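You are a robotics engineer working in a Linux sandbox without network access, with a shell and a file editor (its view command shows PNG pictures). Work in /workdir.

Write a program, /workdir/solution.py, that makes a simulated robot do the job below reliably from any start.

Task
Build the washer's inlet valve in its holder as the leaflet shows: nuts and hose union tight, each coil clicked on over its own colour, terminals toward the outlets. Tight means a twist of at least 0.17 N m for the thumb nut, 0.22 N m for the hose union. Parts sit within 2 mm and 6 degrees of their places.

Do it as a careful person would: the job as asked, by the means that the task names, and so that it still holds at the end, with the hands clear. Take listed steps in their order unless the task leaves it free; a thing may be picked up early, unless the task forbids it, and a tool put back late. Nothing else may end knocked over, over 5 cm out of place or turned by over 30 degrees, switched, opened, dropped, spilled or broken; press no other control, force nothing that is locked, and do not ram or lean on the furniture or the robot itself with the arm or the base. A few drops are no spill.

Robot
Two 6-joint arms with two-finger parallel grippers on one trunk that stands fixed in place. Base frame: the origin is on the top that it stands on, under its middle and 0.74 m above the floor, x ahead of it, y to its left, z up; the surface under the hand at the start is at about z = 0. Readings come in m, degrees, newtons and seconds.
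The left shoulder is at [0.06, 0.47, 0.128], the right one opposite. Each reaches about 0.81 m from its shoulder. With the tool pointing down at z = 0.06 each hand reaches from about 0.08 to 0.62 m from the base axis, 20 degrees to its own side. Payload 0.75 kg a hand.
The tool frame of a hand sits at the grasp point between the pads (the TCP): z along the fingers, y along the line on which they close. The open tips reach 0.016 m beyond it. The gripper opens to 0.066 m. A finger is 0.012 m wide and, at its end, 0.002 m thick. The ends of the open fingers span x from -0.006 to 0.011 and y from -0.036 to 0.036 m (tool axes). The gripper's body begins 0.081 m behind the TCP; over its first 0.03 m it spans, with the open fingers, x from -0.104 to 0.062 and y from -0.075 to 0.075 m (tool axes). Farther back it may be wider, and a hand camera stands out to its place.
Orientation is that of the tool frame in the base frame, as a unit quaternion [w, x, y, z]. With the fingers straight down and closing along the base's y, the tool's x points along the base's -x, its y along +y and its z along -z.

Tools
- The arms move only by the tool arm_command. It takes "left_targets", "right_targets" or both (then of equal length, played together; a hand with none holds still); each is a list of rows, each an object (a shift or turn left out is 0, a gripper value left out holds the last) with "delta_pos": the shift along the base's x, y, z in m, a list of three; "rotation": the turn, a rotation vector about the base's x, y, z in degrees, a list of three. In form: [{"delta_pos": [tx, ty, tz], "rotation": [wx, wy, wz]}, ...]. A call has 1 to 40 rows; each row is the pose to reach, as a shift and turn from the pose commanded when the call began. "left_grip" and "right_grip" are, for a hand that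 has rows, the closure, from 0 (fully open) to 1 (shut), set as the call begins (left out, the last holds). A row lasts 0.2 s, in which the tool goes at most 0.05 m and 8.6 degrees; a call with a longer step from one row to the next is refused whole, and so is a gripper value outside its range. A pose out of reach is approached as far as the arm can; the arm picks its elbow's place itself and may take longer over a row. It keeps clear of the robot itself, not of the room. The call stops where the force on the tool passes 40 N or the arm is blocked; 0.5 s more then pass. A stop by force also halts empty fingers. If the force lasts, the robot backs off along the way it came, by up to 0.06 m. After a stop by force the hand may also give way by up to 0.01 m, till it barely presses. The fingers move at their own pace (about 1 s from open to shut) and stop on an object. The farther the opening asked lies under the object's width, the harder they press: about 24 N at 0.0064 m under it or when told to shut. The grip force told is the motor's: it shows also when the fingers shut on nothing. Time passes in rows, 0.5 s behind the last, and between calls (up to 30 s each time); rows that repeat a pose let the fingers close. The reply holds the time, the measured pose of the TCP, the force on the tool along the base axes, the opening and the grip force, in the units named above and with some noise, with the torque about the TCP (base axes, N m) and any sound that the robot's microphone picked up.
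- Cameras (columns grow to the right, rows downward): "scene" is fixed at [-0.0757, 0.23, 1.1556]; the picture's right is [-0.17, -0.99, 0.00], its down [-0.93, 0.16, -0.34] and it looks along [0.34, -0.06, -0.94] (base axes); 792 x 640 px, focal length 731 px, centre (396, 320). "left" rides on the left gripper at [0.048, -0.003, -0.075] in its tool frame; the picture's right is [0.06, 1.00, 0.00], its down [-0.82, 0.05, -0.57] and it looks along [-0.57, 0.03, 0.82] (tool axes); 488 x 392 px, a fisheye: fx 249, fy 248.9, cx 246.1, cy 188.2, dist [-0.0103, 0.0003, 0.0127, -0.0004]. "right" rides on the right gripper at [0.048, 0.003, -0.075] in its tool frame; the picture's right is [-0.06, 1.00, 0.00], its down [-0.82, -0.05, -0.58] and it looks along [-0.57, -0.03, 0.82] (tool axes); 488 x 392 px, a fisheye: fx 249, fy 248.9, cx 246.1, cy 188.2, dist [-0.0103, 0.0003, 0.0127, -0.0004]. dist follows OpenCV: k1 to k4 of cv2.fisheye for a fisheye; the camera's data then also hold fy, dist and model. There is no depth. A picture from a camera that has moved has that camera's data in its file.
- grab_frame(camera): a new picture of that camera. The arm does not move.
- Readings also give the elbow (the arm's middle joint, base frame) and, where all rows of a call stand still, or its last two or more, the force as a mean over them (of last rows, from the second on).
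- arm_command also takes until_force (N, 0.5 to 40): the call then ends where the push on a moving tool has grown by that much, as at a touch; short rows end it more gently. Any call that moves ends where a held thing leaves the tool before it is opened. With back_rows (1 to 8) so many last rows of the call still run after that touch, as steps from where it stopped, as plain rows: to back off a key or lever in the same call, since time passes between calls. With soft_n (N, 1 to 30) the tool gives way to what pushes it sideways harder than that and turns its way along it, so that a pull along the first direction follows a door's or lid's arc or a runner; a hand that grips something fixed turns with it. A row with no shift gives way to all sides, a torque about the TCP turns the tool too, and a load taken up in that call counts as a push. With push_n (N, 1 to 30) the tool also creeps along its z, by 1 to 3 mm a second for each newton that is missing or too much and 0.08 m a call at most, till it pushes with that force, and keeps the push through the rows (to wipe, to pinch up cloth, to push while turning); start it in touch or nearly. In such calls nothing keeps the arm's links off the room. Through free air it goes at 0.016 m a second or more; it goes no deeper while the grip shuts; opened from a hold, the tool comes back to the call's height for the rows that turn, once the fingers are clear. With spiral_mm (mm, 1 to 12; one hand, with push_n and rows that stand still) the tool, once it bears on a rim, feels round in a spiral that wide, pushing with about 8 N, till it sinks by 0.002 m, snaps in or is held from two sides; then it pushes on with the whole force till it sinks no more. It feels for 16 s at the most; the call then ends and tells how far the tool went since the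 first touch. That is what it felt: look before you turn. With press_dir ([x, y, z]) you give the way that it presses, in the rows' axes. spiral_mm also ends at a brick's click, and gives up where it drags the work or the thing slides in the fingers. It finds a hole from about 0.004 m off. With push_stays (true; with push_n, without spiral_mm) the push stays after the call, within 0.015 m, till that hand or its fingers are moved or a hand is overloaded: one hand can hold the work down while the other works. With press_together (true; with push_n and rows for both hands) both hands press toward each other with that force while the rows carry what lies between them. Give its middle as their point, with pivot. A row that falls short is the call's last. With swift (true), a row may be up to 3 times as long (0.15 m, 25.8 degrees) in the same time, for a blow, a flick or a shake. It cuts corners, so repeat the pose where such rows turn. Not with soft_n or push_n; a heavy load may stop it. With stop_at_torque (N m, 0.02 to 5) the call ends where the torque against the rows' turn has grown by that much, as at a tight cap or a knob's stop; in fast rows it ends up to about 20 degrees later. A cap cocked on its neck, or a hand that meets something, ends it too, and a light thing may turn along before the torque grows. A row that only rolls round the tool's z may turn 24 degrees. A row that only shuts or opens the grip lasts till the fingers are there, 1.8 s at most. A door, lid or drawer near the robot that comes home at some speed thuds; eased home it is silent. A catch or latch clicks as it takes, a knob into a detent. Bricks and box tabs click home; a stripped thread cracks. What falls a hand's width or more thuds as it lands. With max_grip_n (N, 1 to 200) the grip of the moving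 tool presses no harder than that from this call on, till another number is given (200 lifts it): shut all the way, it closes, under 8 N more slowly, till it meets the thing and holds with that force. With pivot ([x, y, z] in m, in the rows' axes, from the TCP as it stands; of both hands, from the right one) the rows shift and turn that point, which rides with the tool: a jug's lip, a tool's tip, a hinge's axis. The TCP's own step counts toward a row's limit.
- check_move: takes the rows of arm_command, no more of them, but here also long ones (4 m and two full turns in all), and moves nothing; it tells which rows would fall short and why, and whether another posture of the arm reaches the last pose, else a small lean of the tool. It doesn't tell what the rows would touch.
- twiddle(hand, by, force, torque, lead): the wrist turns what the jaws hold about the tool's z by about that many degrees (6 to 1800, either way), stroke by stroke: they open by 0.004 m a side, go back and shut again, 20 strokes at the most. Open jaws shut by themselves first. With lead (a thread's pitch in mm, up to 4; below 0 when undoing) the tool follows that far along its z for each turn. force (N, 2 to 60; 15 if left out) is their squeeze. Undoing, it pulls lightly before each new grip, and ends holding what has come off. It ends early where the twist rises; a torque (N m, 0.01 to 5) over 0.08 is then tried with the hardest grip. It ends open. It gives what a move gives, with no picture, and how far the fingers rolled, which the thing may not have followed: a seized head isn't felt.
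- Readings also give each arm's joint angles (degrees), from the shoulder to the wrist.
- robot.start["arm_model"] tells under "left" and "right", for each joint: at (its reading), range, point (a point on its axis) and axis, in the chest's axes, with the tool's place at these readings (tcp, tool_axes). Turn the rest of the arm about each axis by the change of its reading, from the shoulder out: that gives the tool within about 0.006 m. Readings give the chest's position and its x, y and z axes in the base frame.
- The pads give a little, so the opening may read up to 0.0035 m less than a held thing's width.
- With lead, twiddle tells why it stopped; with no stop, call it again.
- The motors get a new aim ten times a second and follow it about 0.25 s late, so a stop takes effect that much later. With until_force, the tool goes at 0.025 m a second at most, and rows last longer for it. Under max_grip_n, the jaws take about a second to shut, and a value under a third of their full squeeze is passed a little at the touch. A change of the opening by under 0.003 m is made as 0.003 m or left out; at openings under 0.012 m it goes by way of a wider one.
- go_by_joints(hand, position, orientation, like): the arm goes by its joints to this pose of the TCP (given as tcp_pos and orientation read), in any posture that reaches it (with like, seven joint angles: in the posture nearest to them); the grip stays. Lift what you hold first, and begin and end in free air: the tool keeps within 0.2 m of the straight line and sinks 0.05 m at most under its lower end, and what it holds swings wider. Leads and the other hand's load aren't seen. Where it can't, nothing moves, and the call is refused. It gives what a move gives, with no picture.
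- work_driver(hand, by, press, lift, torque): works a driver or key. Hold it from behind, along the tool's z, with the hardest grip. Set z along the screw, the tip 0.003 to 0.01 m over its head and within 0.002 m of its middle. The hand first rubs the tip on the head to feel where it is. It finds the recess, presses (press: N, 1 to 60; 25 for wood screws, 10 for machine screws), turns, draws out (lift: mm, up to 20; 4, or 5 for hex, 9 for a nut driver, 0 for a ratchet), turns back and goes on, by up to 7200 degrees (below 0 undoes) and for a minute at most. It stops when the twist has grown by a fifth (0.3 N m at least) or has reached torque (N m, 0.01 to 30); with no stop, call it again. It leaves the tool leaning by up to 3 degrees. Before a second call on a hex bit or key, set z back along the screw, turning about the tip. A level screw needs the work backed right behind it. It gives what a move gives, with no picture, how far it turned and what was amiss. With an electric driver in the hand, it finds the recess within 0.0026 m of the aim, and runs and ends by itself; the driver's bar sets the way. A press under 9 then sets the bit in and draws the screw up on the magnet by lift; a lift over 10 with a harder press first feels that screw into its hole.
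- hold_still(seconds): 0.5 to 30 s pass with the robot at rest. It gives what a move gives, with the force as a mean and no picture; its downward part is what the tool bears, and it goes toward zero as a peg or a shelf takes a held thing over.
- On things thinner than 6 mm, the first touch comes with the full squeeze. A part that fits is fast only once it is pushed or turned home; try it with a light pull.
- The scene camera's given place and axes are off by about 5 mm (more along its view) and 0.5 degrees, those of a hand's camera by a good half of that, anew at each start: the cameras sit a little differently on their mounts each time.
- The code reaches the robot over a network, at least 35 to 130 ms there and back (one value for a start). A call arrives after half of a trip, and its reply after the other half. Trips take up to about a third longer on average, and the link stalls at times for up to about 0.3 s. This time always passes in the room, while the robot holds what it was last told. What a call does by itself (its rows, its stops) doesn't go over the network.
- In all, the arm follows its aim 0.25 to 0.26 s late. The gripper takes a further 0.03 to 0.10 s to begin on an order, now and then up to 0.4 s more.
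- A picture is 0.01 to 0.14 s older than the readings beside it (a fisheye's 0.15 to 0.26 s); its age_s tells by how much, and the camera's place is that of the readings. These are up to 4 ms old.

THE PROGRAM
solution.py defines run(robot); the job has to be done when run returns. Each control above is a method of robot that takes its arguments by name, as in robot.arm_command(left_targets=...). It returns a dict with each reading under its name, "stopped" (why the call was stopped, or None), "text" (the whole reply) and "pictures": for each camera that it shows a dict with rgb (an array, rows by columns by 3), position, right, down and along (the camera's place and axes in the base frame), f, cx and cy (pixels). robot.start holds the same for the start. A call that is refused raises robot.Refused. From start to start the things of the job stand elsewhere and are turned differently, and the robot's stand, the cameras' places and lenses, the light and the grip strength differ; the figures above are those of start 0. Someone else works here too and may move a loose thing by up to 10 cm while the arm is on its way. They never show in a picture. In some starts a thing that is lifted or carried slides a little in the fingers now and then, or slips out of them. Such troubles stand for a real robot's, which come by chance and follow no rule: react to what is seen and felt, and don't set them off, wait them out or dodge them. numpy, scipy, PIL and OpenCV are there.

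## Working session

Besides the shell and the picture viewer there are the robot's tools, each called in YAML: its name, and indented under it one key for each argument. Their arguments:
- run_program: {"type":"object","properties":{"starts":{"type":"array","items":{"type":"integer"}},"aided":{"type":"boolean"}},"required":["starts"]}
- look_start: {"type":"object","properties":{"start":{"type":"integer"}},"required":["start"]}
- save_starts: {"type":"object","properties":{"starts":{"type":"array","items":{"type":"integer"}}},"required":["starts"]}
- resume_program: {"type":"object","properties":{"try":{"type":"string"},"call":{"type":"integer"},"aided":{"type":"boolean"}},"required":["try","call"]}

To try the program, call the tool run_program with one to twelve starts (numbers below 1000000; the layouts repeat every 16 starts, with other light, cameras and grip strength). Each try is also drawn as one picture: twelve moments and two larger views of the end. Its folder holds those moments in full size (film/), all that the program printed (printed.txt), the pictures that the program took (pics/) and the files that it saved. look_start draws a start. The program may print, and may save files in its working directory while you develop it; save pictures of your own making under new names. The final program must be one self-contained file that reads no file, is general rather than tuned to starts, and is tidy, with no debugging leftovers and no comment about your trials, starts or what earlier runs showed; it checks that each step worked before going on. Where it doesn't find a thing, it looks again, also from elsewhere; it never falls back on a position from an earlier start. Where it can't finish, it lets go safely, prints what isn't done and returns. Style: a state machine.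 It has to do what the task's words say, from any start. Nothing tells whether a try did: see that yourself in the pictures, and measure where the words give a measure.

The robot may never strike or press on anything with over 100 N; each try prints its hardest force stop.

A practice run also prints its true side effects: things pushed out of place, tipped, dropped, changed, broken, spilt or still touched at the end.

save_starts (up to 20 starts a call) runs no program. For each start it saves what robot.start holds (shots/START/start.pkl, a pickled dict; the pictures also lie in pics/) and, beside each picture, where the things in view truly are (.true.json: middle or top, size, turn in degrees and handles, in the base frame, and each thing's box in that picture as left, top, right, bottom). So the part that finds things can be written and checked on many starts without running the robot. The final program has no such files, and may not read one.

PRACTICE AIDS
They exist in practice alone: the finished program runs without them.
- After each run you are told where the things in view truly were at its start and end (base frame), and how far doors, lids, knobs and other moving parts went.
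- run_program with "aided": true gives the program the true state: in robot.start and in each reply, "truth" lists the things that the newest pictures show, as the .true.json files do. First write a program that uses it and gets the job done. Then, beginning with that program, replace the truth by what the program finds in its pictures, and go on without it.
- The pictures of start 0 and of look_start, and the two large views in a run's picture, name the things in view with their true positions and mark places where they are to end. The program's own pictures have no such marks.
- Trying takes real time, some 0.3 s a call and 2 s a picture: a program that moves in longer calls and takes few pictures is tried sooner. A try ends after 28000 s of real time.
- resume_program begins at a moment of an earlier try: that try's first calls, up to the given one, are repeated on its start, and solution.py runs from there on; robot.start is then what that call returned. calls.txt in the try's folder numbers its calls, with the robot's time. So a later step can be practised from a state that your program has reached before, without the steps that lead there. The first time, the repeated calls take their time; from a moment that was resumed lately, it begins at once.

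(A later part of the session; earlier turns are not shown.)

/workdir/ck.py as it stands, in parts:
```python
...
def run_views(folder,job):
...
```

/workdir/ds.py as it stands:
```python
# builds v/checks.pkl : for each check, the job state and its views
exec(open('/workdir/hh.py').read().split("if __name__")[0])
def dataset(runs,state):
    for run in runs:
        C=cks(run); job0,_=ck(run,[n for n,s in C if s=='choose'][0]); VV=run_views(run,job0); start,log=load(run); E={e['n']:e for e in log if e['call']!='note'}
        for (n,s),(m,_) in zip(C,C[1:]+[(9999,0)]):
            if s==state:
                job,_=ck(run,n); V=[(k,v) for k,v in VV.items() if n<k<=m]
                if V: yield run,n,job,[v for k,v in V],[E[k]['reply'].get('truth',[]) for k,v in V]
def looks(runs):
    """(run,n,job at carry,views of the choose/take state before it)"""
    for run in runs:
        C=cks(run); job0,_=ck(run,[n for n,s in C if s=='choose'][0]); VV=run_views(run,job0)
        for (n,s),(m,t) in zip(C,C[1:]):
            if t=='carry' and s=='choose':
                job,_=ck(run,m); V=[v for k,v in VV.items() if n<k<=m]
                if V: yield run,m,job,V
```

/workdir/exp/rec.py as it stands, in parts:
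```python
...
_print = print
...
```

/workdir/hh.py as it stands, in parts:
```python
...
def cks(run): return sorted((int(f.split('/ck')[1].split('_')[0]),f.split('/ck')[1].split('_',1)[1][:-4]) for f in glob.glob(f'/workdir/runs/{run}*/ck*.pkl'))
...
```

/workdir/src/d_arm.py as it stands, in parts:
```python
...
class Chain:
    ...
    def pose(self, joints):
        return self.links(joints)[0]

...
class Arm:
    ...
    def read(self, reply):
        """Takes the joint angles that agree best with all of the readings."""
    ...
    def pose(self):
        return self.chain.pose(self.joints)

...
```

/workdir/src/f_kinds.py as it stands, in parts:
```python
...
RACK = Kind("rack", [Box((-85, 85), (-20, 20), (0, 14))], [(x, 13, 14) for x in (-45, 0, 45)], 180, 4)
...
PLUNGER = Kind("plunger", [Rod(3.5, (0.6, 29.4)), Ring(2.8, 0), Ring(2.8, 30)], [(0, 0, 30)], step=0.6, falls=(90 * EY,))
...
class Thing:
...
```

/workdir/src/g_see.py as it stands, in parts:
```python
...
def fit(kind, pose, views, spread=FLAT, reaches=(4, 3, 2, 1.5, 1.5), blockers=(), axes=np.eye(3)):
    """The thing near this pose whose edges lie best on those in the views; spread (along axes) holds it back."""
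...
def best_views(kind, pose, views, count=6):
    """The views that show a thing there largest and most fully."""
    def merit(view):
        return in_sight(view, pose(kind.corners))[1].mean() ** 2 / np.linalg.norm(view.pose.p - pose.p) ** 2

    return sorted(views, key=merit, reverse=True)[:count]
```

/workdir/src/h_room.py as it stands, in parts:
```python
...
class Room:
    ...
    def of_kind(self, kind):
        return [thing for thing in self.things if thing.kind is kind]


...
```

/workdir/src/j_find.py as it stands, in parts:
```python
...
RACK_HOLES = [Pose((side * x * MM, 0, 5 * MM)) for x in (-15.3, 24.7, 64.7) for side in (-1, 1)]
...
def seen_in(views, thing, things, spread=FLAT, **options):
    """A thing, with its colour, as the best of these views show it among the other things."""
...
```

```bash
cd /workdir; cat > t19.py <<'EOF'
exec(open('/workdir/ds.py').read())
say=lambda *a:_print(*map(_fmt,a))
np.set_printoptions(precision=2,suppress=True,linewidth=200)
run='040_start55'; job,_=ck(run,[n for n,s in cks(run) if s=='choose'][0]); VV=run_views(run,job); rack=job.room.of_kind(RACK)[0]
for a,b in ((0,108),(109,215)):
    V=[v for k,v in VV.items() if a<=k<=b]
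    for h in RACK_HOLES:
        t=Thing(PLUNGER,rack.pose@h); s=seen_in(V,t,[rack]); B=best_views(PLUNGER,t.pose,V)
        say(a,s,s.colour,'plain',fit(PLUNGER,t.pose,B,blockers=[rack]).support,[round(fit(PLUNGER,s.pose,[v],blockers=[rack],reaches=(1.5,1.5)).support,2).item() for v in B],[[k for k in VV if VV[k] is v][0] for v in B])
EOF
python3 t19.py
```

```text
0 plunger [145.1 -97.2   5.2] y103.8 s0.25 [1.6  1.24 0.96] plain 0.08505 [0.34, 0.15, 0.23, 0.14, 0.32, 0.1] [19, 102, 93, 16, 105, 87]
0 plunger [ 155.3 -132.2    5. ] y103.8 s0.45 [1.63 1.3  1.13] plain 0.46 [0.34, 0.5, 0.38, 0.29, 0.32, 0.58] [102, 93, 16, 99, 87, 60]
0 plunger [ 152.5 -137.6    5.1] y103.8 s0.20 [1.26 0.91 0.74] plain 0.11 [0.32, 0.28, 0.27, 0.08, 0.07, 0.2] [102, 93, 99, 16, 87, 60]
0 plunger [145.8 -93.3   5.1] y103.8 s0.41 [1.64 1.31 1.12] plain 0.41 [0.46, 0.34, 0.27, 0.3, 0.3, 0.43] [19, 16, 90, 102, 93, 105]
0 plunger [ 166.2 -176.5    5. ] y103.8 s0.36 [1.45 0.89 0.57] plain 0.31 [0.33, 0.3, 0.34, 0.31, 0.33, 0.26] [102, 93, 99, 16, 87, 60]
0 plunger [136.2 -54.4   5.2] y103.8 s0.36 [1.64 1.32 1.14] plain 0.35 [0.47, 0.28, 0.25, 0.28, 0.25, 0.31] [19, 16, 90, 87, 93, 102]
109 plunger [142.6 -99.1   5.2] y103.8 s0.19 [1.53 1.19 0.86] plain 0.09233 [0.17, 0.02, 0.33, 0.39, 0.0, 0.08] [156, 141, 144, 153, 138, 175]
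109 plunger [ 155.6 -131.8    5. ] y103.8 s0.43 [1.55 1.25 1.09] plain 0.42 [0.33, 0.32, 0.4, 0.33, 0.36, 0.56] [156, 150, 175, 138, 141, 132]
109 plunger [ 161.8 -136.2    5.1] y103.8 s0.20 [1.51 1.04 0.58] plain 0.10 [0.41, 0.07, 0.01, 0.13, 0.07, 0.21] [156, 150, 144, 175, 138, 132]
109 plunger [145.8 -93.    5.1] y103.8 s0.36 [1.65 1.33 1.14] plain 0.36 [0.23, 0.36, 0.36, 0.39, 0.26, 0.36] [141, 156, 144, 153, 138, 175]
109 plunger [ 167.5 -177.5    5.1] y103.8 s0.34 [1.4  0.74 0.42] plain 0.30 [0.32, 0.31, 0.35, 0.31, 0.3, 0.18] [144, 153, 150, 175, 111, 156]
109 plunger [136.7 -54.4   5.1] y103.8 s0.39 [1.62 1.33 1.17] plain 0.38 [0.31, 0.23, 0.33, 0.25, 0.35, 0.59] [141, 138, 175, 144, 153, 156]
```

```bash
cd /workdir && ls && wc -l src/*.py && cat mk.sh && cat exp/x.py
```

```text
__pycache__
an.py
an5.py
ba.py
ba10.pkl
cal0.pkl
cal10.pkl
ck.py
close.pkl
dev.py
ds.py
ed.py
ef.py
ef2.py
ef3.py
ef4.py
errfit.py
exp
fs.py
geo.py
gm.py
hh.py
ih.py
ihs.py
jobs
kin.py
mk.sh
mont.py
mount0.pkl
off.py
pics
plot.py
rm.py
rp.py
runs
sc.py
sfm.py
sfm0.pkl
sfm1.pkl
shots
show.py
solution.py
src
src_bak10
src_bak11
src_bak12
src_bak7
src_bak8
src_bak9
st.py
start0
sv.py
t.py
t10.py
t11.py
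t12.py
t13.py
t14.py
t15.py
t16.py
t17.py
t18.py
t19.py
t2.py
t20.py
t21.py
t3.py
t4.py
t5.py
t6.py
t7.py
t8.py
t9.py
tc.py
tr.py
tt.py
v
zoom.py
    77 src/a_head.py
   118 src/b_shapes.py
    77 src/c_view.py
   383 src/d_arm.py
   142 src/e_calib.py
   130 src/f_kinds.py
   176 src/g_see.py
   243 src/h_room.py
    55 src/i_steps.py
   151 src/j_find.py
   577 src/k_job.py
     4 src/z_run.py
  2133 total
#!/bin/bash
cd /workdir
if [ "$1" = final ]; then cat src/*.py | grep -v "# DEV" > solution.py; else (cat src/*.py | sed 's/^def run(robot)/def main(robot)/'; cat exp/rec.py "$@") > solution.py; fi
python3 -m py_compile solution.py
python3 -c "import runpy; runpy.run_path(\"solution.py\")"
ONLY=('plunger',); STOP=7; Job.PATIENCE=7; SEED=2
```

```bash
cd /workdir && cat src/a_head.py src/b_shapes.py src/c_view.py
```

```text
"""Builds the washer's inlet valve in its holder."""
import copy
import re
from functools import cached_property
from itertools import product

import cv2
import numpy as np
from scipy.spatial.transform import Rotation

MM = 1e-3
DEG = np.pi / 180
EX, EY, EZ = np.eye(3)


# ---------------------------------------------------------------- geometry

def turn(vector):
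    """Rotation matrix of a rotation vector in radians."""
    return cv2.Rodrigues(np.asarray(vector, float))[0]


def turn_vector(matrix):
    return Rotation.from_matrix(matrix).as_rotvec()


def squared_up(matrix):
    u, _, v = np.linalg.svd(matrix)
    return u @ v


def unit(vector):
    return vector / np.linalg.norm(vector, axis=-1, keepdims=True)


def wrapped(angle, period=2 * np.pi):
    return (angle + period / 2) % period - period / 2


class Pose:
    """A place and its axes; a @ b chains poses, a(points) maps points out of the frame."""

    def __init__(self, p=(0, 0, 0), R=None):
        self.p = np.array(p, float)
        self.R = np.eye(3) if R is None else np.array(R, float)

    def __matmul__(self, other):
        return Pose(self.p + self.R @ other.p, self.R @ other.R)

    def __call__(self, points):
        return np.asarray(points) @ self.R.T + self.p

    @property
    def inverse(self):
        return Pose(-self.R.T @ self.p, self.R.T)

    @property
    def yaw(self):
        return np.arctan2(self.R[1, 0], self.R[0, 0])

    @property
    def tilt(self):
        return np.arccos(np.clip(self.R[2, 2], -1, 1))

    def moved(self, shift=(0, 0, 0), rotation=(0, 0, 0)):
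        """Shifted, and turned about its own origin, along the outer axes."""
        return Pose(self.p + shift, turn(rotation) @ self.R)

    def raised(self, height):
        return Pose(self.p + height * EZ, self.R)

    def way_to(self, other):
        return np.r_[other.p - self.p, turn_vector(other.R @ self.R.T)]


def upright(x, y, z=0.0, yaw=0.0):
    return Pose((x, y, z), turn(yaw * EZ))


# ---------------------------------------------------------------- shapes (given in mm)

class Ring:
    """A level circle that hides nothing: the rim of a hole."""

    def __init__(self, radius, z, x=0.0, y=0.0):
        self.radius, self.centre = radius * MM, np.array([x, y, z]) * MM
        self.corners, self.core = [self.centre], np.zeros((0, 3))

    def edges(self, eye, step):
        return circle_points(self.centre, self.radius, EX, EY, step)

    def hides(self, eye, points):
        return np.zeros(len(points), bool)

    def distance(self, points):
        return np.full(len(points), np.inf)


class Box:
    """A block, with its upright edges rounded off by corner; rims names the faces that show level edges."""

    def __init__(self, xs, ys, zs, corner=0.0, rims=(0, 1)):
        self.low, self.high = np.sort(np.array([xs, ys, zs]) * MM, axis=1).T
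        self.corner, self.rims = corner * MM, rims
        self.corners = list(product(*zip(self.low, self.high)))
        self.core = self.low + list(product((0.1, 0.9), (0.1, 0.9), (0.25, 0.5, 0.75))) * (self.high - self.low)

    def edges(self, eye, step):
        (x0, y0, z0), (x1, y1, z1), trim = self.low, self.high, self.corner
        ends = [] if trim else [((x, y, z0), (x, y, z1)) for x in (x0, x1) for y in (y0, y1)]
        for z in np.array([z0, z1])[list(self.rims)]:
            ends += [((x0 + trim, y, z), (x1 - trim, y, z)) for y in (y0, y1)]
            ends += [((x, y0 + trim, z), (x, y1 - trim, z)) for x in (x0, x1)]
        return joined([line_points(np.array(start), np.array(end), step) for start, end in ends])

    def hides(self, eye, points):
        ray = points - eye + 1e-12
        a, b = (self.low + SKIN - eye) / ray, (self.high - SKIN - eye) / ray
        enter, leave = np.minimum(a, b).max(1), np.maximum(a, b).min(1)
        return (enter < leave) & (enter < 1) & (leave > 0)

    def distance(self, points):
        return signed_distance(np.maximum(self.low - points, points - self.high))


class Rod:
    """A cylinder along z (or along y, at height y then); rims names the ends that show an edge."""

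    def __init__(self, radius, span, x=0.0, y=0.0, rims=(0, 1), along_y=False, sides=True):
        self.radius, self.span, self.rims, self.sides = radius * MM, np.array(span) * MM, rims, sides
        self.u, self.v, self.axis = (EX, EZ, EY) if along_y else (EX, EY, EZ)
        self.foot = (x * self.u + y * self.v) * MM
        self.corners = joined(self.rim(end, 3 * MM) for end in (0, 1))[0]
        self.core = joined(circle_points(self.foot + along * self.axis, 0.8 * self.radius, self.u, self.v, 4 * MM)
                           for along in np.linspace(*self.span, 5)[1:-1])[0]

    def rim(self, end, step):
        return circle_points(self.foot + self.span[end] * self.axis, self.radius, self.u, self.v, step)

    def edges(self, eye, step):
        found = [self.rim(end, step) for end in self.rims]
        a, b = (eye - self.foot) @ self.u, (eye - self.foot) @ self.v
        if self.sides and np.hypot(a, b) > 1.5 * self.radius:
            spread = np.arccos(self.radius / np.hypot(a, b))
            for angle in np.arctan2(b, a) + np.array([-spread, spread]):
                side = self.foot + self.radius * (np.cos(angle) * self.u + np.sin(angle) * self.v)
                found.append(line_points(side + self.span[0] * self.axis, side + self.span[1] * self.axis, step))
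        return joined(found)

    def hides(self, eye, points):
        axes = np.array([self.u, self.v, self.axis]).T
        start, ray = (eye - self.foot) @ axes, (points - eye) @ axes + 1e-12
        a, b = (ray[:, :2] ** 2).sum(1), ray[:, :2] @ start[:2]
        root = b * b - a * (start[:2] @ start[:2] - (self.radius - SKIN) ** 2)
        half = np.sqrt(np.maximum(root, 0))
        low, high = (self.span.min() + SKIN - start[2]) / ray[:, 2], (self.span.max() - SKIN - start[2]) / ray[:, 2]
        enter = np.maximum((-b - half) / a, np.minimum(low, high))
        leave = np.minimum((-b + half) / a, np.maximum(low, high))
        return (root > 0) & (enter < leave) & (enter < 1) & (leave > 0)

    def distance(self, points):
        u, v, along = np.array([self.u, self.v, self.axis]) @ (points - self.foot).T
        return signed_distance(np.c_[np.hypot(u, v) - self.radius, np.maximum(self.span[0] - along, along - self.span[1])])


SKIN = 0.05 * MM


def signed_distance(beyond):
    return np.linalg.norm(np.maximum(beyond, 0), axis=1) + np.minimum(beyond.max(1), 0)


def joined(pairs):
    pairs = list(pairs) + [(np.zeros((0, 3)), np.zeros((0, 3)))]
    return np.vstack([pair[0] for pair in pairs]), np.vstack([pair[1] for pair in pairs])


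def line_points(start, end, step):
    count = max(1, int(np.linalg.norm(end - start) / step + 0.377))
    share = (np.arange(count)[:, None] + 0.5) / count
    return start + share * (end - start), np.tile(unit(end - start), (count, 1))


def circle_points(centre, radius, u, v, step):
    count = max(12, int(2 * np.pi * radius / step))
    angle = np.arange(count)[:, None] * 2 * np.pi / count
    return centre + radius * (np.cos(angle) * u + np.sin(angle) * v), np.cos(angle) * v - np.sin(angle) * u


def hidden(shape, eye, points):
    """Which points (in the shape's frame) the shape hides from the eye."""
    mask = np.zeros(len(points), bool)
    for piece in shape:
        mask |= piece.hides(eye, points)
    return mask


# ---------------------------------------------------------------- pictures

def camera_pose(picture):
    return Pose(picture["position"], squared_up(np.array([picture["right"], picture["down"], picture["along"]]).T))


class Lens:
    """Maps between a fisheye's pixels and rays in the camera's frame."""

    def __init__(self, picture):
        self.focal = np.array([picture["f"], picture["fy"]])
        self.centre = np.array([picture["cx"], picture["cy"]])
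        self.dist = [float(k) for k in picture["dist"]]

    def stretch(self, angle):
        k, t = self.dist, angle * angle
        return 1 + t * (k[0] + t * (k[1] + t * (k[2] + t * k[3])))

    def pixels(self, points):
        off = np.hypot(points[..., 0], points[..., 1]) + 1e-12
        angle = np.minimum(np.arctan2(off, points[..., 2]), 1.5)
        return points[..., :2] * (angle * self.stretch(angle) / off)[..., None] * self.focal + self.centre

    def rays(self, pixels):
        flat = (np.asarray(pixels, float) - self.centre) / self.focal
        off = np.linalg.norm(flat, axis=-1, keepdims=True) + 1e-12
        angle = off
        for _ in range(8):
            angle = off / self.stretch(angle)
        return np.concatenate([flat * np.sin(angle) / off, np.cos(angle)], -1)


FINGER = ([(-0.6, 0, 16.5), (7.9, 0, 16.5), (7.9, 1.2, 16.5), (15.5, 23, -28), (15.5, 60, -28), (0, 70, -90),
           (-40, 0, -110), (-26.5, 6, -56), (-7, 0.3, -2)],
          [(27.5, 5.5, -46), (29.5, 21, -49), (27, 26, -56), (0, 50, -90), (0, 5.5, -90)])     # outlines, in mm


class View:
    """A picture of a hand's camera, with the arm's readings at that time."""

    def __init__(self, picture, arm):
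        self.arm, self.joints, self.opening = arm, arm.joints, arm.opening
        self.lens, self.rgb = Lens(picture), picture["rgb"]
        self.place()

    def place(self):
        """Works out where the camera truly was, by the arm's present calibration."""
        self.tool = self.arm.chain.pose(self.joints)
        self.pose = self.tool @ self.arm.mount
        self.__dict__.pop("clear", None)

    @cached_property
    def image(self):
        return cv2.GaussianBlur(self.rgb.astype(np.float32), (0, 0), 0.6)

    @cached_property
    def clear(self):
        """1 where neither a finger nor the lens's rim hides the scene."""
        mask = np.zeros(self.rgb.shape[:2], np.uint8)
        cv2.circle(mask, tuple(int(c) for c in self.lens.centre), int(1.04 * self.lens.focal[0]), 1, -1)
        for outline in FINGER:
            corners = np.array(outline) * MM + (0, self.opening / 2, 0)
            points = np.vstack([line_points(a, b, 3 * MM)[0] for a, b in zip(corners, np.roll(corners, -1, 0))])
            for side in (-1, 1):
                pixels = self.lens.pixels(self.arm.mount.inverse(points * (1, side, 1)))
                cv2.fillPoly(mask, [pixels.round().astype(np.int32)], 0)
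        return cv2.erode(mask, np.ones((7, 7)), borderValue=0).astype(np.float32)

    def pixels(self, points):
        return self.lens.pixels((np.asarray(points) - self.pose.p) @ self.pose.R)


def sample(image, pixels, how=cv2.INTER_LINEAR):
    """An image's values at a table of pixels (rows by columns by 2)."""
    return cv2.remap(image, pixels.astype(np.float32), None, how)
```

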